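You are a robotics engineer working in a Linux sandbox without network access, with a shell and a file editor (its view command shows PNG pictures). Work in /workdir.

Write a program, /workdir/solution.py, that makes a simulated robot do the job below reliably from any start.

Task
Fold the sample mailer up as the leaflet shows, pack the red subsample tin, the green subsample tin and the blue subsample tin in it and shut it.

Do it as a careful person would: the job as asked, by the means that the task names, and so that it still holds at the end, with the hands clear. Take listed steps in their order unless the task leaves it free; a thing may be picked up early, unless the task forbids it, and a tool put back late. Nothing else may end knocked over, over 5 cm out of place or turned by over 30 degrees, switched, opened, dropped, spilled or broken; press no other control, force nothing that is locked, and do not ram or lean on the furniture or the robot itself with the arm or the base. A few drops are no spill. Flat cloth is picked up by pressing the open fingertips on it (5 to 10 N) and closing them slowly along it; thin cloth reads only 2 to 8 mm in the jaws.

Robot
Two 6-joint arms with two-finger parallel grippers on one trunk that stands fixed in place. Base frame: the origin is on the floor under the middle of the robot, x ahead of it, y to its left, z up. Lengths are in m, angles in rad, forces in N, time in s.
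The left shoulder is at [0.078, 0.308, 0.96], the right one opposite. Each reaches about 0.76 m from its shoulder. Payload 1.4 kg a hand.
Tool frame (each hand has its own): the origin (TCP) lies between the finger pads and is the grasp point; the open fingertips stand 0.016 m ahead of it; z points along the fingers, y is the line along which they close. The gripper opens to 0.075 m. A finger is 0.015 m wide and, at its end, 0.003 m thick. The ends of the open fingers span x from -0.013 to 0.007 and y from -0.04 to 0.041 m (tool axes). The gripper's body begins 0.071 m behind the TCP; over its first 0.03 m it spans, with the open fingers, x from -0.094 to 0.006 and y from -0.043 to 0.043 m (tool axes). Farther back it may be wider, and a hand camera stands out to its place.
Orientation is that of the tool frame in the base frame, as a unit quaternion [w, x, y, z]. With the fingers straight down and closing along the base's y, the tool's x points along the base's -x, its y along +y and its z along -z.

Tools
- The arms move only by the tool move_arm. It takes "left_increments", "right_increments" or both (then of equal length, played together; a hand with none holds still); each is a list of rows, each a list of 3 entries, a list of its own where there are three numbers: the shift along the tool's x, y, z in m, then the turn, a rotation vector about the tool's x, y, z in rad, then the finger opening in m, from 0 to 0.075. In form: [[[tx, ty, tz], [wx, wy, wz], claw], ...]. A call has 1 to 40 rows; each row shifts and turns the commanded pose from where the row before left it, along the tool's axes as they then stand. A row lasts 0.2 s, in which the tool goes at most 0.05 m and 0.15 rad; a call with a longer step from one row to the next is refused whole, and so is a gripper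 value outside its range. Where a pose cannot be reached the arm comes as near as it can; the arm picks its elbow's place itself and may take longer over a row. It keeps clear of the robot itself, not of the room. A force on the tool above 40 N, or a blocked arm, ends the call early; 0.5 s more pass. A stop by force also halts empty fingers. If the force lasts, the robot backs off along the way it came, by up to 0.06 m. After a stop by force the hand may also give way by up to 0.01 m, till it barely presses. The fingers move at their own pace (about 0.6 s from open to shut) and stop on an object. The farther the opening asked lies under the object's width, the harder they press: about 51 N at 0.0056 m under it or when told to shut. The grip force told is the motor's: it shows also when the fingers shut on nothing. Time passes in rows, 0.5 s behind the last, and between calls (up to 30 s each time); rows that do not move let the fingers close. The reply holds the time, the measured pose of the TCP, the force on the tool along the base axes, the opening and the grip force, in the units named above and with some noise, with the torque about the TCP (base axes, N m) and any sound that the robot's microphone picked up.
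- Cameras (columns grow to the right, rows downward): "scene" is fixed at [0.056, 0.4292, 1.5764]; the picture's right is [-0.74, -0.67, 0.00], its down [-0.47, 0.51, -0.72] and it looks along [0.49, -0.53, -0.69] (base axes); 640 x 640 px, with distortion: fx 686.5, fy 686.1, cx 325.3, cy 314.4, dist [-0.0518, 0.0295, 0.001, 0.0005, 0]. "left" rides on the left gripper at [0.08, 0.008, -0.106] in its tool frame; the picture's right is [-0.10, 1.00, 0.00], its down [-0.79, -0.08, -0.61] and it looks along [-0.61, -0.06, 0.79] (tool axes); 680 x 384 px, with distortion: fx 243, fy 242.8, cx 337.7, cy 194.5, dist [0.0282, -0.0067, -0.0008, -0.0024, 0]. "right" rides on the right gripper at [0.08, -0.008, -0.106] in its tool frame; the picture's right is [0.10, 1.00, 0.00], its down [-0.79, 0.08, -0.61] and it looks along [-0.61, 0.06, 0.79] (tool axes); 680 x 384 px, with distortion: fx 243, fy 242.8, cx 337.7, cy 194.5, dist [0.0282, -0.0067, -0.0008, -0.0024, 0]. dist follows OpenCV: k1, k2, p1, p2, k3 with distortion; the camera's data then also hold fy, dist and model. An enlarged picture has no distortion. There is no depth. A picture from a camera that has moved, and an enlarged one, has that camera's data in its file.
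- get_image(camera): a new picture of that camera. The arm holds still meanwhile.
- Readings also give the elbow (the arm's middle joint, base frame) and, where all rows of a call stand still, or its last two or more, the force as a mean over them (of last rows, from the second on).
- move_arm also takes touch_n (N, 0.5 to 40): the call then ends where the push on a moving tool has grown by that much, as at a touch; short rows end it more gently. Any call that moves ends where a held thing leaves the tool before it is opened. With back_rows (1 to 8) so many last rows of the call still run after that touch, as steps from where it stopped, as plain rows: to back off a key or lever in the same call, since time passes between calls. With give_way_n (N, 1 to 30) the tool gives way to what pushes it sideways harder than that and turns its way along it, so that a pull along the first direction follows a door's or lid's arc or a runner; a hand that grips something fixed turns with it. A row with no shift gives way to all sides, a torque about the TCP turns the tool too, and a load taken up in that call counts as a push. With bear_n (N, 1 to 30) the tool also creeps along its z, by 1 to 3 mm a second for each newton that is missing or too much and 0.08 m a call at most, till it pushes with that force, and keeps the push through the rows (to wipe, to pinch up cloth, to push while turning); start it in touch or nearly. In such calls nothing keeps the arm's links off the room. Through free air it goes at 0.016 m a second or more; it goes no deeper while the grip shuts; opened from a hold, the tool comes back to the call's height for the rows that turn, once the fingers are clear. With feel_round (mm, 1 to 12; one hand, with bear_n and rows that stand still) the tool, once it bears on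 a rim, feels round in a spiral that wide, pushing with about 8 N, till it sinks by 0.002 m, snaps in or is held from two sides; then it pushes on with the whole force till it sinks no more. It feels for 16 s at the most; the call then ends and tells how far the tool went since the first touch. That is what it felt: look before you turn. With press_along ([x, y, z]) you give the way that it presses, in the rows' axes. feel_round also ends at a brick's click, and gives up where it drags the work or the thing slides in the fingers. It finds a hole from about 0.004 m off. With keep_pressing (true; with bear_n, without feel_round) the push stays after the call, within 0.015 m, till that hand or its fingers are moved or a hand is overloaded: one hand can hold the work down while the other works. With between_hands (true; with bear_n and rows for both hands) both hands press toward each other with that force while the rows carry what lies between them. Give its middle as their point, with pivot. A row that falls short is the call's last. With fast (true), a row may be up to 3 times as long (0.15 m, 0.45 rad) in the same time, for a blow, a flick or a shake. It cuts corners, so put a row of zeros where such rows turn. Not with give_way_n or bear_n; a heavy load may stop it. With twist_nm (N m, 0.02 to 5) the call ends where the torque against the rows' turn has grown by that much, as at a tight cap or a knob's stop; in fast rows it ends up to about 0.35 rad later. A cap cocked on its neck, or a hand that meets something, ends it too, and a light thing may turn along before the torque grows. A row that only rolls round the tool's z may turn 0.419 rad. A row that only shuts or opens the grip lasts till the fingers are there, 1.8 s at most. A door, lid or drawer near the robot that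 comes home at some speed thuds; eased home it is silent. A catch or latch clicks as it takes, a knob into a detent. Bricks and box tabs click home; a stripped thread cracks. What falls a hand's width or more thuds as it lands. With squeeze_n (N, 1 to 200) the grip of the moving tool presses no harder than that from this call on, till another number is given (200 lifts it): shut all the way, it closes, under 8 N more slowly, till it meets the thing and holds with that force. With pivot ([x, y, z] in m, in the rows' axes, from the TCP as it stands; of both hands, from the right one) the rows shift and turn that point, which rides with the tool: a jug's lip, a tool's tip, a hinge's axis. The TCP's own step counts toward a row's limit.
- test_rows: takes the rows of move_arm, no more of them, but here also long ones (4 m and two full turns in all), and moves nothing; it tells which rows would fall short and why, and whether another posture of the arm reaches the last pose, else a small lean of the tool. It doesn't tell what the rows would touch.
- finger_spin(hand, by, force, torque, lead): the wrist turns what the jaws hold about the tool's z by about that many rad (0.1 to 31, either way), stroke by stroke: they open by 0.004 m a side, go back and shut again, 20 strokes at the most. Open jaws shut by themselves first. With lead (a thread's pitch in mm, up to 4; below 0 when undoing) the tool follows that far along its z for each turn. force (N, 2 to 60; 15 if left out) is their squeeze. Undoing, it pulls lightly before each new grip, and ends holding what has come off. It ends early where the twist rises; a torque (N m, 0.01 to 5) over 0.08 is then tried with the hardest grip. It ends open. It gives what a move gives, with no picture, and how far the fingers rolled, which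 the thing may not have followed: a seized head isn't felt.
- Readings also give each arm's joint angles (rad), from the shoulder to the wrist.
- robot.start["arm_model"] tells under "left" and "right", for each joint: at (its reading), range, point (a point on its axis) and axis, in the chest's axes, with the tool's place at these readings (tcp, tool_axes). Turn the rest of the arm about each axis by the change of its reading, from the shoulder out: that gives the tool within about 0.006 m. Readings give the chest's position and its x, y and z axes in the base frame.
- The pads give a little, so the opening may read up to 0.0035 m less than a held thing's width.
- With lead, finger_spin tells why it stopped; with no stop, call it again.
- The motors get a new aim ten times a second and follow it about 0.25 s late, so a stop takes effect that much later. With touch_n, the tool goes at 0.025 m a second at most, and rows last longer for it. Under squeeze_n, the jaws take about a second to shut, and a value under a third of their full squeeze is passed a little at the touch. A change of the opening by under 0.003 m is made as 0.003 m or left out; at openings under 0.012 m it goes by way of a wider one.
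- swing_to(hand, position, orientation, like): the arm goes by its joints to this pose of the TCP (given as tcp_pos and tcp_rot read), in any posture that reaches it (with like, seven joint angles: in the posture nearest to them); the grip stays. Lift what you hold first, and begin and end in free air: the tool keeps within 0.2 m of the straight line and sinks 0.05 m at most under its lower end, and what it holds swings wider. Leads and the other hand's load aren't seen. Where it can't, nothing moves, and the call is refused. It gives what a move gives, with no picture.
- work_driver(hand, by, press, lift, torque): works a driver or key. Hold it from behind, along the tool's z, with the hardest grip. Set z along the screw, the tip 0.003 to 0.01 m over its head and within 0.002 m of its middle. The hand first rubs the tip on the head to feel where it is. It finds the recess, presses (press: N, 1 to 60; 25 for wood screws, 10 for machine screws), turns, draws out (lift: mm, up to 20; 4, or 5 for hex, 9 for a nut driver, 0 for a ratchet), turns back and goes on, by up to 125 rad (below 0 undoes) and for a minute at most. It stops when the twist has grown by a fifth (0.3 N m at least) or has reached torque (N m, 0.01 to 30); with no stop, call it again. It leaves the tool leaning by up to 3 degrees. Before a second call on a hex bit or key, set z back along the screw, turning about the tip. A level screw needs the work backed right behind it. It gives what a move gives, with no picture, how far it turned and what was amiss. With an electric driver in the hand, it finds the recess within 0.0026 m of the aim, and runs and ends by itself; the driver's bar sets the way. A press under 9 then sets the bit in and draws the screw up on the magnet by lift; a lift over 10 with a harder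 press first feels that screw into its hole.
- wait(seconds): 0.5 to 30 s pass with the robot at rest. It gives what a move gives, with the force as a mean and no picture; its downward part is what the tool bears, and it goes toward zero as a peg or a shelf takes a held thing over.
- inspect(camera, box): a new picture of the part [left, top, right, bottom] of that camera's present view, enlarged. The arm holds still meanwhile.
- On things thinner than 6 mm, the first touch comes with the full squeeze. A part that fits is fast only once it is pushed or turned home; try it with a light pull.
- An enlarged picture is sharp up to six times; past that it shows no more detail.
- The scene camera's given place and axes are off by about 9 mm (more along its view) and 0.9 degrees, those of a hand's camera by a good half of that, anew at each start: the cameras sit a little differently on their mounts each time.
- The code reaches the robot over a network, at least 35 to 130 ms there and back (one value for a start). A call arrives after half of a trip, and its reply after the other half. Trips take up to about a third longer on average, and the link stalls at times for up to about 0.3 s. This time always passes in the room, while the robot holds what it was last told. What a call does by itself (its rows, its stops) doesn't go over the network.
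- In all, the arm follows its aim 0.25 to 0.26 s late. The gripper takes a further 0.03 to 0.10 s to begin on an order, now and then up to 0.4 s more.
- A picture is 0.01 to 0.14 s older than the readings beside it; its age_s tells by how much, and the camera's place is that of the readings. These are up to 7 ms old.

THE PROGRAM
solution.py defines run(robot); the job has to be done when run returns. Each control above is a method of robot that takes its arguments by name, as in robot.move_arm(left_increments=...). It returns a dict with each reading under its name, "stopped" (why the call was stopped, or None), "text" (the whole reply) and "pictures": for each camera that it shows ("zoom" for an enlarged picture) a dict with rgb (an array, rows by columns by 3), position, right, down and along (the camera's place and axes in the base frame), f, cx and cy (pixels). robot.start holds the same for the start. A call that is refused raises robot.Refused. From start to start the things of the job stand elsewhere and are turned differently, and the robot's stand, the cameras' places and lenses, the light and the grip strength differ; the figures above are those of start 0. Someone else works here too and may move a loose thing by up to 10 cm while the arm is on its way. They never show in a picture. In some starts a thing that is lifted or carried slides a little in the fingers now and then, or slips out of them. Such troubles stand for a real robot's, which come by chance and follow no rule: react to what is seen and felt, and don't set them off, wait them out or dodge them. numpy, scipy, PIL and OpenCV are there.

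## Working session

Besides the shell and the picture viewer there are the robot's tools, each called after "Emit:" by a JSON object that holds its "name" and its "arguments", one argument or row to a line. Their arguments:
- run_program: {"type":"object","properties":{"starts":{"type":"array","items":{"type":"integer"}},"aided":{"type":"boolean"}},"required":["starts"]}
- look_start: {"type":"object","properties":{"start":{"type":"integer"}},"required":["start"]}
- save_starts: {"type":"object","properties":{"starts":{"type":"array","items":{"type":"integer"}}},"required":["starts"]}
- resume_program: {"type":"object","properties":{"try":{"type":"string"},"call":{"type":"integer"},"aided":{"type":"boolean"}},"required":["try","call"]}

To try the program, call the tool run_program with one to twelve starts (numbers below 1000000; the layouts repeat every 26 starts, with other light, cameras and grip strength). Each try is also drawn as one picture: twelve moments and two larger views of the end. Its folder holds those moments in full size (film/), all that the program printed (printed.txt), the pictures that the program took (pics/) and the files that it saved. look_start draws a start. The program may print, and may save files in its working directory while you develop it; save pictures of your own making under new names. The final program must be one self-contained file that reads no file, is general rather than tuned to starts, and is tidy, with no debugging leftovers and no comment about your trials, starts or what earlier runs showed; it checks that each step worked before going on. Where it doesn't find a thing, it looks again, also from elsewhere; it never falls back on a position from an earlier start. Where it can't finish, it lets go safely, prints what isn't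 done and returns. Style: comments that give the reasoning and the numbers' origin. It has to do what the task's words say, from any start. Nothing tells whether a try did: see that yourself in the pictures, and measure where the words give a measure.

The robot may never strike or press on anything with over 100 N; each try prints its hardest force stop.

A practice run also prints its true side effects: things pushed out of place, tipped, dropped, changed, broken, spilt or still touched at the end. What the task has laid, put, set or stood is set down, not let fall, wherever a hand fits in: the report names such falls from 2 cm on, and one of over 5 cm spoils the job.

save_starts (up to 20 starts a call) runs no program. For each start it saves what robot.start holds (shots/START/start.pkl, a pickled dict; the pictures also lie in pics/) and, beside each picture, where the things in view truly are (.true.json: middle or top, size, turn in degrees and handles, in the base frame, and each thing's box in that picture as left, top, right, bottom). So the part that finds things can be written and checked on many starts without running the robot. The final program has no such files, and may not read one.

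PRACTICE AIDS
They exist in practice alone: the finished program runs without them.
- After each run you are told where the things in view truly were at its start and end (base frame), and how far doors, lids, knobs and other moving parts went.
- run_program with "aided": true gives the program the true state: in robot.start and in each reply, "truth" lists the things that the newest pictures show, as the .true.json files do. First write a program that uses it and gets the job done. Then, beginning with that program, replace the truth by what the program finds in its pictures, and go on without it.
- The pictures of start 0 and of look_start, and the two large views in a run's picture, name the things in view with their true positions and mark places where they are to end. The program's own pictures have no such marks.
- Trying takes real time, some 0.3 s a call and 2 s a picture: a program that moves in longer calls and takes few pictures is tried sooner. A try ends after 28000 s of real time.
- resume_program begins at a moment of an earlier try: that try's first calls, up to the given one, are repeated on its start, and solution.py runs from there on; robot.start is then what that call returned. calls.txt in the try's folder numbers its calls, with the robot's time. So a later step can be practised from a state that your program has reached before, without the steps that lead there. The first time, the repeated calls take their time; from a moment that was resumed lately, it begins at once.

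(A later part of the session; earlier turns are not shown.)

```bash
cd /workdir && ls && cat mk.sh && cat e.py && cat src/a_arm.py
```

```text
base.py
cal
cal1.py
cal2.py
cal3.py
e.py
hand.pkl
last.sh
lib.py
mk.sh
mock.py
mont.py
old
pics
runs
shots
solution.py
src
start0
v
cat src/a_arm.py src/b_cal.py src/dev.py e.py > solution.py
def run(robot):
    x=Exp(robot); x.calibrate()
import math

import cv2
import numpy as np
from scipy.spatial.transform import Rotation

HANDS = ("left", "right")
TABLE = 0.740                        # height of the table top (m)
TIP = 0.016                          # the fingertips stand this far ahead of the TCP (m)
DOWN = np.diag([-1.0, 1.0, -1.0])    # fingers straight down, closing along the base's y
UP = np.array([0.0, 0.0, 1.0])


class Trouble(Exception):
    """A step cannot be done, or did not work."""


class OutOfReach(Trouble):
    """A pose lies beyond the arm's joints. Nothing has moved."""


def turn(vector):
    """Rotation matrix of a rotation vector (rad)."""
    return cv2.Rodrigues(np.asarray(vector, float))[0]


def rot(axis, degrees):
    """Rotation matrix about 'x', 'y', 'z' or a unit vector."""
    axis = np.eye(3)["xyz".index(axis)] if isinstance(axis, str) else np.asarray(axis, float)
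    return turn(axis * math.radians(degrees))


def rotvec(matrix):
    return Rotation.from_matrix(matrix).as_rotvec()


def skew(vector):
    """The matrix that takes the cross product with this vector from the left."""
    x, y, z = vector
    return np.array([[0, -z, y], [z, 0, -x], [-y, x, 0]])


def unit(vector):
    return vector / np.linalg.norm(vector, axis=-1, keepdims=True)


def wrap(degrees):
    return (degrees + 180) % 360 - 180


# ---------------------------------------------------------------- the arms

# Measured on this type of arm, per joint from the shoulder out.
PLAY = np.array([7.3, 24.0, 18.9, 21.0, 17.0, 16.0]) * 1e-3     # friction leaves a joint this far short (rad)
SAG = np.array([-0.9, 4.4, 0.9, 2.5, -1.3, -2.2]) * 1e-3        # its steady offset from the command (rad)
GAIN = np.array([80.0, 80.0, 80.0, 10.0, 10.0, 10.0])           # motor stiffness (N m / rad)
FLEX = np.radians([0.06, 0.051, 0.073, 0.41, 0.44, 0.4])        # give behind the encoder (rad / N m)
BACKLASH = np.radians([-0.157, -0.112, -0.029, -0.038, -0.093, -0.046])

# What differs anew each time, with its spread: six joint zeros, the camera's
# shift and turn on its mount, and the shift and turn of the arm's foot.
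CAL_SPREAD = np.r_[0.02, 0.02, 0.02, 0.07, 0.03, 0.04, [0.008] * 3, [0.008] * 3,
                   0.015, 0.006, 0.006, 0.006, 0.015, 0.002]


class Aim:
    """Where a hand is to be: the point between its fingertips, its axes, its
    opening, and the force that it is to put on what it touches."""

    def __init__(self, tip, axes, opening, push=(0, 0, 0)):
        self.tip, self.axes, self.opening = np.array(tip, float), axes, opening
        self.push = np.array(push, float)

    def but(self, **changes):
        return Aim(**{**vars(self), **changes})

    def toward(self, other, share):
        return Aim(self.tip + share * (other.tip - self.tip),
                   self.axes @ turn(share * rotvec(self.axes.T @ other.axes)),
                   self.opening + share * (other.opening - self.opening),
                   self.push + share * (other.push - self.push))


class Arm:
    """One arm: its kinematics as read, and the corrections that give its true pose."""

    JOINTS = [0, 1, 3, 4, 5, 6]     # the third entry of the readings is a fixed dummy

    def __init__(self, start, hand):
        self.hand = hand
        self.side = 1 if hand == "right" else -1
        model = start["arm_model"][hand]
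        chest, origin = np.array(start["chest axes"], float).T, np.array(start["chest position"])
        self.zero = np.array(model["at"])[self.JOINTS]
        self.low, self.high = np.array(model["range"])[self.JOINTS].T
        self.points = np.array(model["point"])[self.JOINTS] @ chest.T + origin
        self.joint_axes = unit(np.array(model["axis"])[self.JOINTS] @ chest.T)
        self.tcp0 = chest @ model["tcp"] + origin
        self.axes0 = Rotation.from_matrix(chest @ np.array(model["tool_axes"]).T).as_matrix()
        self.foot = self.points[0]
        self.cal = np.zeros(18)
        self.lead = np.zeros(6)     # side of its play on which each joint lies, -1 to 1
        self.load = np.zeros(6)     # joint torques that the intended push takes
        self.read(start)
        self.rest_here(self.width)

    def chain(self, q):
        """TCP, tool axes, Jacobian and joint points of the ideal arm."""
        R, shift = np.eye(3), np.zeros(3)
        axes, points = np.empty((6, 3)), np.empty((6, 3))
        for i in range(6):
            axes[i], points[i] = R @ self.joint_axes[i], R @ self.points[i] + shift
            R = R @ turn(self.joint_axes[i] * (q[i] - self.zero[i]))
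            shift = points[i] - R @ self.points[i]
        tcp = R @ self.tcp0 + shift
        return tcp, R @ self.axes0, np.vstack([np.cross(axes, tcp - points).T, axes.T]), points

    def solve(self, tcp, axes, q):
        """Joint angles of the ideal arm for a pose, starting from q, and the miss (m)."""
        q = np.array(q, float)
        for _ in range(30):
            at, now, jacobian, _ = self.chain(q)
            error = np.r_[tcp - at, 0.2 * rotvec(axes @ now.T)]
            if np.linalg.norm(error) < 1e-5:
                break
            jacobian[3:] *= 0.2
            step = np.linalg.solve(jacobian.T @ jacobian + 1e-5 * np.eye(6), jacobian.T @ error)
            q = np.clip(q + step * min(1, 0.4 / np.abs(step).max()), self.low - 0.1, self.high + 0.1)
        return q, np.linalg.norm(error)

    def bend(self, q):
        """True minus read joint angles: zeros, backlash, and flex under weight and push."""
        tcp, axes, jacobian, points = self.chain(q)
        centres = np.array([points[1], points[1:3].mean(0), points[2:4].mean(0), points[4], points[5],
                            tcp + axes @ [-0.035, 0, -0.09]])
        mass = np.array([0, 1.2, 1.0, 0.4, 0.4, 0.7])       # rough link masses (kg)
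        moment = np.cumsum((mass[:, None] * centres)[::-1], 0)[::-1] - np.cumsum(mass[::-1])[::-1, None] * points
        weight = (np.cross(moment, -9.81 * UP) * jacobian[3:].T).sum(1)
        return self.cal[:6] + BACKLASH * self.lead + FLEX * (weight - self.load)

    def place(self, q_true):
        """True fingertip point and tool axes for true joint angles."""
        tcp, axes, _, _ = self.chain(q_true)
        tilt = turn(self.cal[15:])
        return tilt @ (tcp + TIP * axes[:, 2] - self.foot) + self.foot + self.cal[12:15], tilt @ axes

    def posture(self, aim, q, margin=0.04):
        """Read joint angles that truly bring the hand to an aim."""
        back = turn(-self.cal[15:])
        axes = back @ aim.axes
        tcp = back @ (aim.tip - self.foot - self.cal[12:15]) + self.foot - TIP * axes[:, 2]
        q, miss = self.solve(tcp, axes, q + self.cal[:6])
        q -= self.bend(q)
        # Near a straight elbow the motors read their own friction as a force stop.
        if miss > 0.001 or q[2] < 0.45 or (q < self.low + margin).any() or (q > self.high - margin).any():
            raise OutOfReach(f"the {self.hand} hand cannot reach {np.round(aim.tip, 3)}")
        return q

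    def reaches(self, aims, margin=0.06):
        q = self.q
        try:
            for aim in aims:
                q = self.posture(aim, q, margin)
        except OutOfReach:
            return False
        return True

    def read(self, reply):
        w, x, y, z = reply[self.hand + "_tcp_rot"]
        self.read_pose = np.array(reply[self.hand + "_tcp_pos"]), Rotation.from_quat([x, y, z, w]).as_matrix()
        self.q_read = self.solve(*self.read_pose, np.array(reply[self.hand + "_joint angles"])[self.JOINTS])[0]
        self.width = reply[self.hand + "_gripper_width"]
        self.grip = reply[self.hand + "_gripper_force"]
        self.force = np.array(reply[self.hand + "_ft_force"])
        self.tip, self.axes = self.place(self.q_read + self.bend(self.q_read))

    def rest_here(self, opening):
        """Take the present pose as command and aim, as the robot does after a stop."""
        self.command, self.q = self.read_pose, self.q_read.copy()
        self.aim = Aim(self.tip, self.axes, opening)

    def command_for(self, aim):
        """The pose to command so that the soft joints come to rest at the aim.

        Each joint is led by its play in the direction in which it moves, and
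        by the deflection that the wanted push takes.
        """
        q = self.posture(aim, self.q)
        _, axes, jacobian, points = self.chain(q)
        self.lead = np.clip(self.lead + (q - self.q) * 8 / PLAY, -1, 1)
        self.load = jacobian.T @ np.r_[aim.push, np.cross(TIP * axes[:, 2], aim.push)]
        self.q, self.aim = q, aim
        self.play = PLAY.copy()     # the shoulder's friction grows with the reach
        self.play[1] += 0.058 * (np.linalg.norm((points[5] - points[1])[:2]) - 0.35)
        return self.chain(q + self.lead * self.play - SAG + self.load / GAIN)[:2]

    def nudge(self):
        """A command that takes the joints that stuck short of the aim the rest of the way."""
        error = self.q - self.q_read
        way = np.sign(error)
        centre = self.q - SAG + self.load / GAIN
        now = self.solve(*self.command, self.q)[0]
        held = way * (now - centre + error)
        new = np.where(np.abs(error) > np.r_[1, 1, 1, 3, 3, 5] * 1e-3,
                       centre + way * np.maximum(0.9 * self.play, held), now)
        self.lead = np.clip((new - centre) / self.play, -1, 1)
        return self.chain(new)[:2]


class Rig:
    """Moves both arms through aims given in true coordinates."""

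    def __init__(self, robot):
        self.robot = robot
        self.arms = {hand: Arm(robot.start, hand) for hand in HANDS}

    def send(self, poses, **options):
        """Play commanded poses (per hand a list of TCP, axes, opening). Returns why it stopped, or None."""
        rows, ends = {hand: [] for hand in poses}, {hand: [] for hand in poses}
        now = {hand: self.arms[hand].command for hand in poses}
        for step in zip(*poses.values()):
            step = dict(zip(poses, step))
            spin = {hand: rotvec(now[hand][1].T @ step[hand][1]) for hand in poses}
            parts = max(math.ceil(max(np.linalg.norm(step[hand][0] - now[hand][0]) / 0.049,
                                      np.linalg.norm(spin[hand]) / 0.148, 1)) for hand in poses)
            for hand, (tcp, _, opening) in step.items():
                shift = (tcp - now[hand][0]) / parts
                for _ in range(parts):
                    at, axes = now[hand]
                    rows[hand].append([(axes.T @ shift).tolist(), (spin[hand] / parts).tolist(),
                                       float(np.clip(opening, 0, 0.075))])
                    now[hand] = at + shift, axes @ turn(spin[hand] / parts)
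                    ends[hand].append(now[hand])
        for first in range(0, len(next(iter(rows.values()))), 40):
            reply = self.robot.move_arm(**{hand + "_increments": rows[hand][first:first + 40] for hand in rows},
                                        **options)
            for hand in rows:
                self.arms[hand].command = ends[hand][first:first + 40][-1]
            for arm in self.arms.values():
                arm.read(reply)
            for key in reply:
                if "out of reach" in key:
                    raise Trouble(key + str(reply[key]))
            if reply["stopped"]:
                log("STOPPED", reply["stopped"])
                for hand in rows:
                    self.arms[hand].rest_here(self.arms[hand].aim.opening)
                return reply["stopped"]
        return None

    def move(self, paths, step=0.03, swing=0.12, hold=0, **options):
        """Go through each hand's aims in straight lines, the hands in step."""
        paths = {hand: path if isinstance(path, list) else [path] for hand, path in paths.items()}
        before = {hand: dict(vars(self.arms[hand])) for hand in paths}
        poses = {hand: [] for hand in paths}
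        try:
            for i in range(max(map(len, paths.values()))):
                legs = {hand: (self.arms[hand].aim, path[min(i, len(path) - 1)]) for hand, path in paths.items()}
                count = max(math.ceil(max(np.linalg.norm(b.tip - a.tip) / step,
                                          np.linalg.norm(rotvec(a.axes.T @ b.axes)) / swing,
                                          np.linalg.norm(b.push - a.push) / 2.5, 1) - 1e-6) for a, b in legs.values())
                for hand, (a, b) in legs.items():
                    for k in range(1, count + 1):
                        aim = a.toward(b, k / count)
                        poses[hand].append(self.arms[hand].command_for(aim) + (aim.opening,))
        except OutOfReach:
            for hand in paths:
                vars(self.arms[hand]).update(before[hand])
            raise
        return self.send({hand: path + path[-1:] * hold for hand, path in poses.items()}, **options)

    def travel(self, goals, hold=0):
        """Go to far aims through free air, joint by joint, which never runs into a joint's end."""
        paths = {}
        ends = {hand: self.arms[hand].posture(goal, self.arms[hand].q) for hand, goal in goals.items()}
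        count = max(math.ceil(np.abs((ends[hand] - self.arms[hand].q) / [0.1, 0.1, 0.12, 0.13, 0.12, 0.12]).max())
                    for hand in goals)
        for hand, goal in goals.items():
            arm = self.arms[hand]
            between = [arm.q + (ends[hand] - arm.q) * k / count for k in range(1, count)]
            paths[hand] = [Aim(*arm.place(q + arm.bend(q)), goal.opening) for q in between] + [goal]
        return self.move(paths, step=0.1, swing=0.3, hold=hold)

    def settle(self, *hands):
        """Take up what friction has left of the way to the aim, to about a millimetre."""
        for _ in range(2):
            arms = [self.arms[hand] for hand in hands]
            poses = {arm.hand: [arm.nudge() + (arm.aim.opening,)] for arm in arms
                     if np.linalg.norm(arm.tip - arm.aim.tip) > 0.001}
            if poses:
                self.send(poses)
```

```bash
cd /workdir && cat src/b_cal.py && cat src/dev.py && cat mock.py && cat last.sh && cat mont.py
```

```text
# ---------------------------------------------------------------- pictures

class View:
    """A picture with its camera's place and axes (columns: right, down, along)."""

    def __init__(self, picture):
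        self.picture = picture
        self.rgb = cv2.GaussianBlur(picture["rgb"].astype(np.float32), (0, 0), 0.7)
        self.place = np.array(picture["position"], float)
        self.axes = Rotation.from_matrix(np.array([picture[k] for k in ("right", "down", "along")]).T).as_matrix()

    def project(self, points, place=None, axes=None):
        """Pixels of points, and whether the picture shows them."""
        pic = self.picture
        local = (points - (self.place if place is None else place)) @ (self.axes if axes is None else axes)
        ahead = local[..., 2] > 0.45 * np.linalg.norm(local, axis=-1)     # the lens model holds to 63 degrees
        x, y = (local[..., i] / np.where(ahead, local[..., 2], 1) for i in (0, 1))
        k1, k2, p1, p2, k3 = pic.get("dist", (0, 0, 0, 0, 0))
        r2 = x * x + y * y
        gain = 1 + r2 * (k1 + r2 * (k2 + r2 * k3))
        x, y = x * gain + 2 * p1 * x * y + p2 * (r2 + 2 * x * x), y * gain + p1 * (r2 + 2 * y * y) + 2 * p2 * x * y
        pixels = np.stack([pic["cx"] + pic["f"] * x, pic["cy"] + pic.get("fy", pic["f"]) * y], -1)
        inside = ((pixels > 3) & (pixels < np.array(self.rgb.shape[1::-1]) - 4)).all(-1)
        return pixels, ahead & inside

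    def sample(self, pixels):
        pixels = pixels.astype(np.float32)
        return cv2.remap(self.rgb, pixels[..., 0], pixels[..., 1], cv2.INTER_LINEAR, borderMode=cv2.BORDER_REPLICATE)


# Straight cut edges of the flat blank's right half (mm), card on their left hand.
FLAT_EDGES = [[(10.7, -109.3), (90, -109.3)],
              [(91, -107.3), (112.5, -105.7), (136.7, -91.5), (136.7, -58.5)],
              [(137, -52.7), (151.8, -52.7)], [(153, -48.5), (213.7, -46), (213.7, -10)],
              [(213.7, 10), (213.7, 46), (153, 48.5)], [(151.8, 52.7), (137, 52.7)],
              [(136.7, 58.5), (136.7, 91.5), (112.5, 105.7), (100, 106.6)],
              [(106.4, 123.6), (115.4, 132.1), (130.2, 154.2), (130.2, 185.7), (83, 201.7)],
              [(76.7, 210), (76.7, 238)], [(55, 260), (0, 260)],
              [(84, -11), (84, 11)], [(88.7, 11), (88.7, -11)]]
CARD = 0.0028       # thickness of the card (m)


def edge_points(lines, spacing=4.0):
    """Points along polylines and their mirror images, with the outward normals (mm)."""
    points, normals = [], []
    for line in lines:
        for a, b in zip(np.array(line[:-1], float), np.array(line[1:], float)):
            length, along = np.linalg.norm(b - a), unit(b - a)
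            count = max(1, int((length - 3) / spacing))
            for share in (np.arange(count) + 0.5) / count:
                points.append(a + along * (1.5 + share * (length - 3)))
                normals.append((along[1], -along[0]))
    return [np.r_[a, np.array(a) * [-1, 1]] for a in (points, normals)]


def locate_camera(view, centre, yaw, guess=None, reaches=(24, 16, 10, 6, 4, 3, 3)):
    """Correct a camera's pose until the flat blank's edges lie on those in its picture.

    Returns the shift and turn, their information matrix and the count of edge points that agree.
    """
    points, normals = edge_points(FLAT_EDGES)
    frame = rot("z", yaw)
    points = np.c_[points / 1000, np.full(len(points), CARD)] @ frame.T + centre
    normals = np.c_[normals, np.zeros(len(normals))] @ frame.T
    x = np.zeros(6) if guess is None else guess.copy()
    prior = np.diag(np.r_[[0.02] * 3, [0.08] * 3] ** -2.0)

    def shown(where, x):
        return view.project(where, view.place + x[:3], turn(x[3:]) @ view.axes)

    for reach in reaches:
        # Where the cut face shows, the edge is as vague as that face is wide.
        sight = view.place + x[:3] - points
        face = np.clip((sight * normals).sum(1) / sight[:, 2], 0, 9)
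        where = points - np.outer(face > 0, UP * CARD / 2)
        pixels, good = shown(where, x)
        tangent = unit(shown(where + 1e-4 * np.cross(UP, normals), x)[0] - pixels + 1e-12)
        across = tangent[:, ::-1] * [1, -1]
        scale = ((shown(where + 1e-3 * normals, x)[0] - pixels) * across).sum(1)
        across *= np.sign(scale)[:, None]
        offsets = np.arange(-reach - 2, reach + 2.01, 0.5)
        colour = view.sample(pixels[:, None] + offsets[:, None] * across[:, None])
        bright, brown = colour.sum(2), colour[..., 0] - colour[..., 2]
        hand = (bright < 150) & (brown < 0.07 * bright + 3)
        hand = cv2.dilate(hand.astype(np.uint8), np.ones((1, 11))) > 0
        fall = (brown[:, :-4] - brown[:, 4:]) * ~hand[:, 2:-2] * (brown > 0.1 * bright)[:, :-4]
        fall = fall * np.exp(-0.5 * (offsets[2:-2] / (1.2 * reach)) ** 2)
        peak, each = fall[:, 1:-1].argmax(1) + 1, np.arange(len(fall))
        a, b, c = (fall[each, peak + i] for i in (-1, 0, 1))
        found = offsets[2:-2][peak] + 0.25 * (a - c) / np.minimum(a - 2 * b + c, -1e-6)
        good &= (b > 10) & (b >= a) & (b >= c)
        jacobian = np.stack([((shown(where, x + d)[0] - pixels) * across).sum(1) for d in np.eye(6) * 1e-5], 1) / 1e-5
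        sigma = np.hypot(0.3, 0.7 * face * np.abs(scale))
        coarse, change = reach / 4 * (reach > 3), np.zeros(6)
        for _ in range(8):
            miss = found - jacobian @ change
            weight = 0.3 * good / (sigma ** 2 + coarse ** 2 / 2) / (1 + (miss / np.hypot(2 * sigma, coarse)) ** 2) ** 2
            information = jacobian.T @ (jacobian * weight[:, None])
            change = np.linalg.solve(information + prior, jacobian.T @ (weight * found) - prior @ x)
        x += change
    return x, information + prior, int((good & (np.abs(found - jacobian @ change) < 2.5 * sigma)).sum())


class Sight:
    """A hand camera's picture with the state of its arm."""

    def __init__(self, robot, arm):
        self.arm, self.view = arm, View(robot.get_image(camera=arm.hand)["pictures"][arm.hand])
        self.q = arm.q_read + arm.bend(arm.q_read) - arm.cal[:6]
        tcp, axes = arm.read_pose
        self.mount = axes.T @ (self.view.place - tcp) - [0, 0, TIP], axes.T @ self.view.axes
        self.update()

    def update(self):
        """Put the view where the arm's present calibration says it was."""
        cal = self.arm.cal
        self.tip, axes = self.arm.place(self.q + cal[:6])
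        self.view.place = self.tip + axes @ (self.mount[0] + cal[6:9])
        self.view.axes = axes @ turn(cal[9:12]) @ self.mount[1]


def calibration_slopes(arm, q, mount):
    """How the camera's pose, taken about the fingertips, changes with the 18 calibration values."""
    tcp, axes, jacobian, _ = arm.chain(q)
    slopes = np.zeros((6, 18))
    slopes[:, :6] = jacobian
    slopes[:3, :6] -= skew(TIP * axes[:, 2]) @ jacobian[3:]
    slopes[:3, 6:9] = slopes[3:, 9:12] = axes
    slopes[:3, 9:12] = skew(axes @ mount) @ axes
    slopes[:3, 12:15] = slopes[3:, 15:] = np.eye(3)
    slopes[:3, 15:] = -skew(tcp + TIP * axes[:, 2] - arm.foot)
    return slopes


POSE_NOISE = np.r_[[0.0005] * 3, [0.0017] * 3]      # what the arm model leaves unexplained (m, rad)


def calibrate(arms, batches):
    """Fit both arms' calibration and the blank's poses to camera poses measured against the blank.

    Each batch is a dict of the blank's centre and yaw while it lay still, and the sights of it.
    """
    size = 36 + 3 * len(batches)
    prior = np.r_[CAL_SPREAD, CAL_SPREAD, [0.05, 0.05, 0.2] * len(batches)] ** -2.0
    if ANCHOR: prior[36:39] = 1e10
    for _ in range(6):
        normal = np.diag(prior)
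        right_side = -prior * np.r_[arms["left"].cal, arms["right"].cal, np.zeros(size - 36)]
        for number, batch in enumerate(batches):
            frame = rot("z", batch["yaw"])
            for sight in batch["sights"]:
                sight.update()
                arm, lever = sight.arm, sight.tip - sight.view.place
                spin = rotvec(frame @ sight.seen[1] @ sight.view.axes.T)
                miss = np.r_[frame @ sight.seen[0] + batch["centre"] - sight.view.place + np.cross(spin, lever), spin]
                slopes = np.zeros((6, size))
                first = 18 * HANDS.index(arm.hand)
                slopes[:, first:first + 18] = calibration_slopes(arm, sight.q + arm.cal[:6], sight.mount[0])
                first = 36 + 3 * number
                slopes[0, first] = slopes[1, first + 1] = slopes[5, first + 2] = -1
                slopes[:3, first + 2] = -np.cross(UP, sight.tip - batch["centre"])
                carry = np.block([[np.eye(3), -skew(lever)], [np.zeros((3, 3)), np.eye(3)]])
                weight = np.linalg.inv(carry @ sight.spread @ carry.T + np.diag(POSE_NOISE ** 2))
                sight.miss = math.sqrt(miss @ weight @ miss / 6)
                weight /= 1 + (sight.miss / 3) ** 2
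                normal += slopes.T @ weight @ slopes
                right_side += slopes.T @ weight @ miss
        change = np.linalg.solve(normal, right_side)
        arms["left"].cal += change[:18]
        arms["right"].cal += change[18:36]
        for batch, (dx, dy, spin) in zip(batches, change[36:].reshape(-1, 3)):
            batch["centre"] = batch["centre"] + [dx, dy, 0]
            batch["yaw"] += math.degrees(spin)
    for arm in arms.values():
        arm.tip, arm.axes = arm.place(arm.q_read + arm.bend(arm.q_read))
        arm.aim = Aim(*arm.place(arm.q + arm.bend(arm.q)), arm.aim.opening)


def measure_against_blank(sight, batch):
    """Add a sight to the batch if the flat blank's outline is found in it."""
    guesses = [np.zeros(6)] + [np.r_[0, 0, 0, 0.06 * axis] for axis in np.r_[np.eye(3), -np.eye(3)]]
    x, information, count = max((locate_camera(sight.view, batch["centre"], batch["yaw"], guess)
                                 for guess in guesses), key=lambda fit: fit[2])
    if count < 70:
        return False
    frame = rot("z", batch["yaw"])
    sight.seen = frame.T @ (sight.view.place + x[:3] - batch["centre"]), frame.T @ turn(x[3:]) @ sight.view.axes
    sight.spread = np.linalg.inv(information)
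    batch["sights"].append(sight)
    return True


CAMERA_AT = np.array([0.08, 0, -0.122])     # the hand camera, from the fingertips, in tool axes (m)
CAMERA_LOOKS = np.array([-0.61, 0, 0.79])


def calibration_aims(arm, target, count, taken, lowest):
    """Poses that look at the target and between them tell most about the arm's calibration."""
    random = np.random.default_rng(len(taken))
    candidates = []
    for _ in range(600):
        axes = (rot("x", arm.side * random.uniform(-10, 45)) @ rot("y", random.uniform(-35, 25))
                @ rot("z", arm.side * random.uniform(-50, 120)) @ DOWN)
        looks = axes @ CAMERA_LOOKS
        if looks[2] > -0.5:
            continue
        camera = target + np.r_[random.uniform(-0.09, 0.09, 2), 0] - looks * random.uniform(0.2, 0.36)
        aim = Aim(camera - axes @ CAMERA_AT, axes, 0.0)
        # Stay ahead of the robot's own shelf, above the tins and on this arm's side.
        if not (TABLE + lowest < aim.tip[2] < TABLE + lowest + 0.1 and camera[2] > TABLE + 0.1
                and camera[0] > 0.25 and aim.tip[0] > 0.25 and arm.side * aim.tip[1] < 0.08):
            continue
        try:
            q = arm.posture(aim, arm.q, 0.12)
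        except OutOfReach:
            continue
        candidates.append((aim, q, calibration_slopes(arm, q, CAMERA_AT) / POSE_NOISE[:, None]))
        if len(candidates) == 60:
            break
    known = np.diag(CAL_SPREAD ** -2.0)
    for q in taken:
        slopes = calibration_slopes(arm, q, CAMERA_AT) / POSE_NOISE[:, None]
        known += slopes.T @ slopes
    chosen = []
    while candidates and len(chosen) < count:
        chosen.append(candidates.pop(int(np.argmax([np.linalg.slogdet(known + s.T @ s)[1] for _, _, s in candidates]))))
        known += chosen[-1][2].T @ chosen[-1][2]
    return [aim for aim, q, _ in sorted(chosen, key=lambda candidate: arm.side * -candidate[1][5])]


import pickle, json, os
ANCHOR = True
def log(*a):
    with open('log.txt','a') as f: print(*a,file=f)
def things(rep): return rep['truth'] if isinstance(rep['truth'], list) else rep['truth']['things']
def truth_mailer(rep):
    T={t['name']:t for t in things(rep)}
    if 'sample mailer' not in T: return None
    t=T['sample mailer']; c=np.array(t['centre']); yaw=t['yaw']
    ys=[]
    for n,x in T.items():
        if n.endswith(('outer wall','front wall','back wall')):
            a=x['axis']; ys.append(math.degrees(math.atan2(a[1],a[0])))
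    if ys: yaw=yaw+np.clip(np.mean([(y-yaw+45)%90-45 for y in ys]),-.5,.5)
    c[2]=TABLE
    return c,yaw
def angles(rep):
    o = []
    for t in things(rep):
        if t['name'] == 'sample mailer': o.insert(0, f"M{np.round(np.array(t['centre'])*1000).astype(int).tolist()} {t['yaw']:.0f} t{t.get('tilt')}")
        elif 'now' in t and abs(t['now']) > 1.5: o.append(''.join(w[0] for w in t['name'].split()[2:]) + f"={t['now']:.0f}")
    return ' '.join(o[:1]+sorted(o[1:]))
class Exp:
    def __init__(s, robot, n=None):
        s.robot=robot; s.g=Rig(robot); s.scene=View(robot.start['pictures']['scene']); s.frame(*truth_mailer(robot.start))
        f=f'/workdir/cal/{n}.pkl'
        if n is not None and os.path.exists(f):
            for h,c in pickle.load(open(f,'rb')).items():
                A=s.g.arms[h]; A.cal=c; A.read(robot.start); A.rest_here(A.width)
    def calibrate(s):
        g=s.g; batch=dict(centre=s.c.copy(),yaw=s.yaw,sights=[])
        g.travel({h:s.home(h) for h in HANDS})
        for h in HANDS:
            A=g.arms[h]
            for aim in calibration_aims(A,s.W(0,40,0),10,[],0.06):
                g.travel({h:aim},hold=1); measure_against_blank(Sight(s.robot,A),batch)
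            g.travel({h:s.home(h)})
        calibrate(g.arms,[batch]); log('miss',np.round([x.miss for x in batch['sights']],1))
        for h in HANDS: log(h,np.round(g.arms[h].cal*np.r_[[57.3]*6,[1e3]*3,[57.3]*3,[1e3]*3,[57.3]*3],1).tolist())
        pickle.dump({h:g.arms[h].cal for h in HANDS},open('cal.pkl','wb'))
    def home(s,h): return Aim([0.32,-0.36*s.g.arms[h].side,0.92],DOWN,0.0)
    def frame(s, c, yaw):
        s.c=np.array(c,float); s.yaw=yaw; s.M=rot('z',yaw); s.RD=rot('z',yaw+90)@DOWN
    def W(s,u,v,z): return s.c + s.M@np.array([u,v,z])/1000
    def T(s,u,v,z,yaw=0,tu=0,tv=0,w=0.0,F=(0,0,0),f=0,wc=None):
        """tip at u,v,z; yaw about vertical; then lean: body towards +u by tu, towards +v by tv"""
        R=rot(s.M[:,0],-tv)@rot(s.M[:,1],tu)@rot('z',yaw)@s.RD
        return Aim(s.W(u,v,z)-f*w/2000*R[:,1],R,(w if wc is None else wc)/1000,s.M@np.array(F,float))
    def move(s,L=None,R=None,**kw): return s.g.move({h:p for h,p in (('left',L),('right',R)) if p is not None},**kw)
    def travel(s,L=None,R=None,**kw): return s.g.travel({h:p for h,p in (('left',L),('right',R)) if p is not None},**kw)
    def show(s, tag='', hands='lr'):
        f = lambda a, n=1: ' '.join(f'{x:.{n}f}' for x in a)
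        o=tag
        for h in HANDS:
            if h[0] not in hands: continue
            a = s.g.arms[h]
            o+=f" | {h[0]} e[{f((a.tip-a.aim.tip)@s.M*1000,0)}] w{a.width*1000:.1f} g{a.grip:.0f} F[{f(a.force@s.M,0)}]"
        return o
    def zoom(s,P,size):
        pic=s.scene.picture; uv=s.scene.project(P)[0]; r=min(size/2*pic['f']/((P-s.scene.place)@s.scene.axes[:,2]),319)
        u=min(max(uv[0],r),639-r); v=min(max(uv[1],r),639-r)
        return s.robot.inspect(camera='scene',box=[int(u-r),int(v-r),int(u-r)+int(2*r),int(v-r)+int(2*r)])
    def look(s,tag,hands='lr',P=(0,0,40),size=0.36,update=False):
        r=s.zoom(s.W(*P),size); log(s.show(tag,hands),'|',angles(r))
        s.ang={''.join(w[0] for w in t['name'].split()[2:]):t['now'] for t in things(r) if 'now' in t}
        if update and truth_mailer(r): s.frame(*truth_mailer(r))
        return r
import sys,pickle,json,os,copy
src=open('solution.py').read(); G={}; exec(compile(src,'solution.py','exec'),G)
import numpy as np
from scipy.spatial.transform import Rotation as Rot
G['log']=(lambda *a:print(*a)) if len(sys.argv)>2 else (lambda *a:None)
class Mock:
    class Refused(Exception): pass
    def __init__(s,n):
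        s.start=pickle.load(open(f'shots/{n}/start.pkl','rb'))
        s.start['truth']=json.load(open(f'shots/{n}/pics/000_scene.true.json'))['things']
        s.K={h:G['Arm'](s.start,h) for h in ('left','right')}; s.q={h:s.K[h].zero.copy() for h in s.K}; s.qc=copy.deepcopy(s.q)
        s.cmd={h:(np.array(s.start[h+'_tcp_pos']),s.K[h].read_pose[1]) for h in s.K}; s.rep=dict(s.start); s.n=0; s.t=0
    def move_arm(s,**kw):
        s.n+=1; s.rep=dict(s.rep)
        for h in s.K:
            rows=kw.get(h+'_increments')
            if not rows: continue
            p,R=s.cmd[h]
            for t,w,g in rows:
                assert np.linalg.norm(t)<=0.05 and np.linalg.norm(w)<=0.15
                p=p+R@t; R=R@Rot.from_rotvec(w).as_matrix()
                s.qc[h]=s.K[h].solve(p,R,s.qc[h])[0]; c=s.qc[h]+G['SAG']; s.q[h]=np.clip(s.q[h],c-G['PLAY'],c+G['PLAY'])
            s.cmd[h]=(p,R); a,A=s.K[h].chain(s.q[h])[:2]
            s.rep[h+'_tcp_pos']=a.tolist(); s.rep[h+'_tcp_rot']=Rot.from_matrix(A).as_quat()[[3,0,1,2]].tolist(); s.rep[h+'_gripper_width']=g
            s.rep[h+'_joint angles']=np.insert(s.q[h],2,0).tolist(); n=len(rows)
        s.t+=n*0.2+0.6; s.rep['time']=s.t
        return s.rep
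    def wait(s,seconds): return s.rep
    def inspect(s,camera,box): r=dict(s.start); r['pictures']={'zoom':s.start['pictures'][camera]}; return r
    def get_image(s,camera): return s.start
for n in sys.argv[1].split(','):
    m=Mock(int(n))
    try: G['run'](m); print(n,'ok',m.n,round(m.t))
    except G['Trouble'] as e:
        import traceback; print(n,'call',m.n,e,[f.lineno-src[:src.index('def run(')].count('\n') for f in traceback.extract_tb(e.__traceback__) if f.name=='run'])
d=$(ls -dt runs/* | head -1); echo $d; cat $d/log.txt 2>/dev/null | cut -c1-${1:-250}
import sys,glob
from PIL import Image, ImageDraw
d=sorted(glob.glob('runs/*'))[-1]
pat=sys.argv[1] if len(sys.argv)>1 else '*zoom'
cols=int(sys.argv[2]) if len(sys.argv)>2 else 4
sz=int(sys.argv[3]) if len(sys.argv)>3 else 480
sl=eval('slice('+sys.argv[4]+')') if len(sys.argv)>4 else slice(None)
if len(sys.argv)>5: d=glob.glob('runs/'+sys.argv[5]+'*')[0]
f=sorted(sum([glob.glob(f'{d}/pics/{p}.png') for p in pat.split(',')],[]),key=lambda p:int(p.split('/')[-1].split('_')[0]))
f=[p for p in f if not p.split('/')[-1].startswith('000_')][sl]
ims=[Image.open(p) for p in f]
ims=[i.resize((sz,sz*i.size[1]//i.size[0]),Image.LANCZOS).point(lambda v:int(255*(v/255)**0.75)) for i in ims]
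h=max(i.size[1] for i in ims)
W=Image.new('RGB',(cols*sz,h*((len(f)+cols-1)//cols)))
for i,(p,im) in enumerate(zip(f,ims)):
    ImageDraw.Draw(im).text((4,4),p.split('/')[-1],fill=(255,255,0))
    W.paste(im,((i%cols)*sz,(i//cols)*h))
W.save('v/m.png'); print(d,len(f))
```

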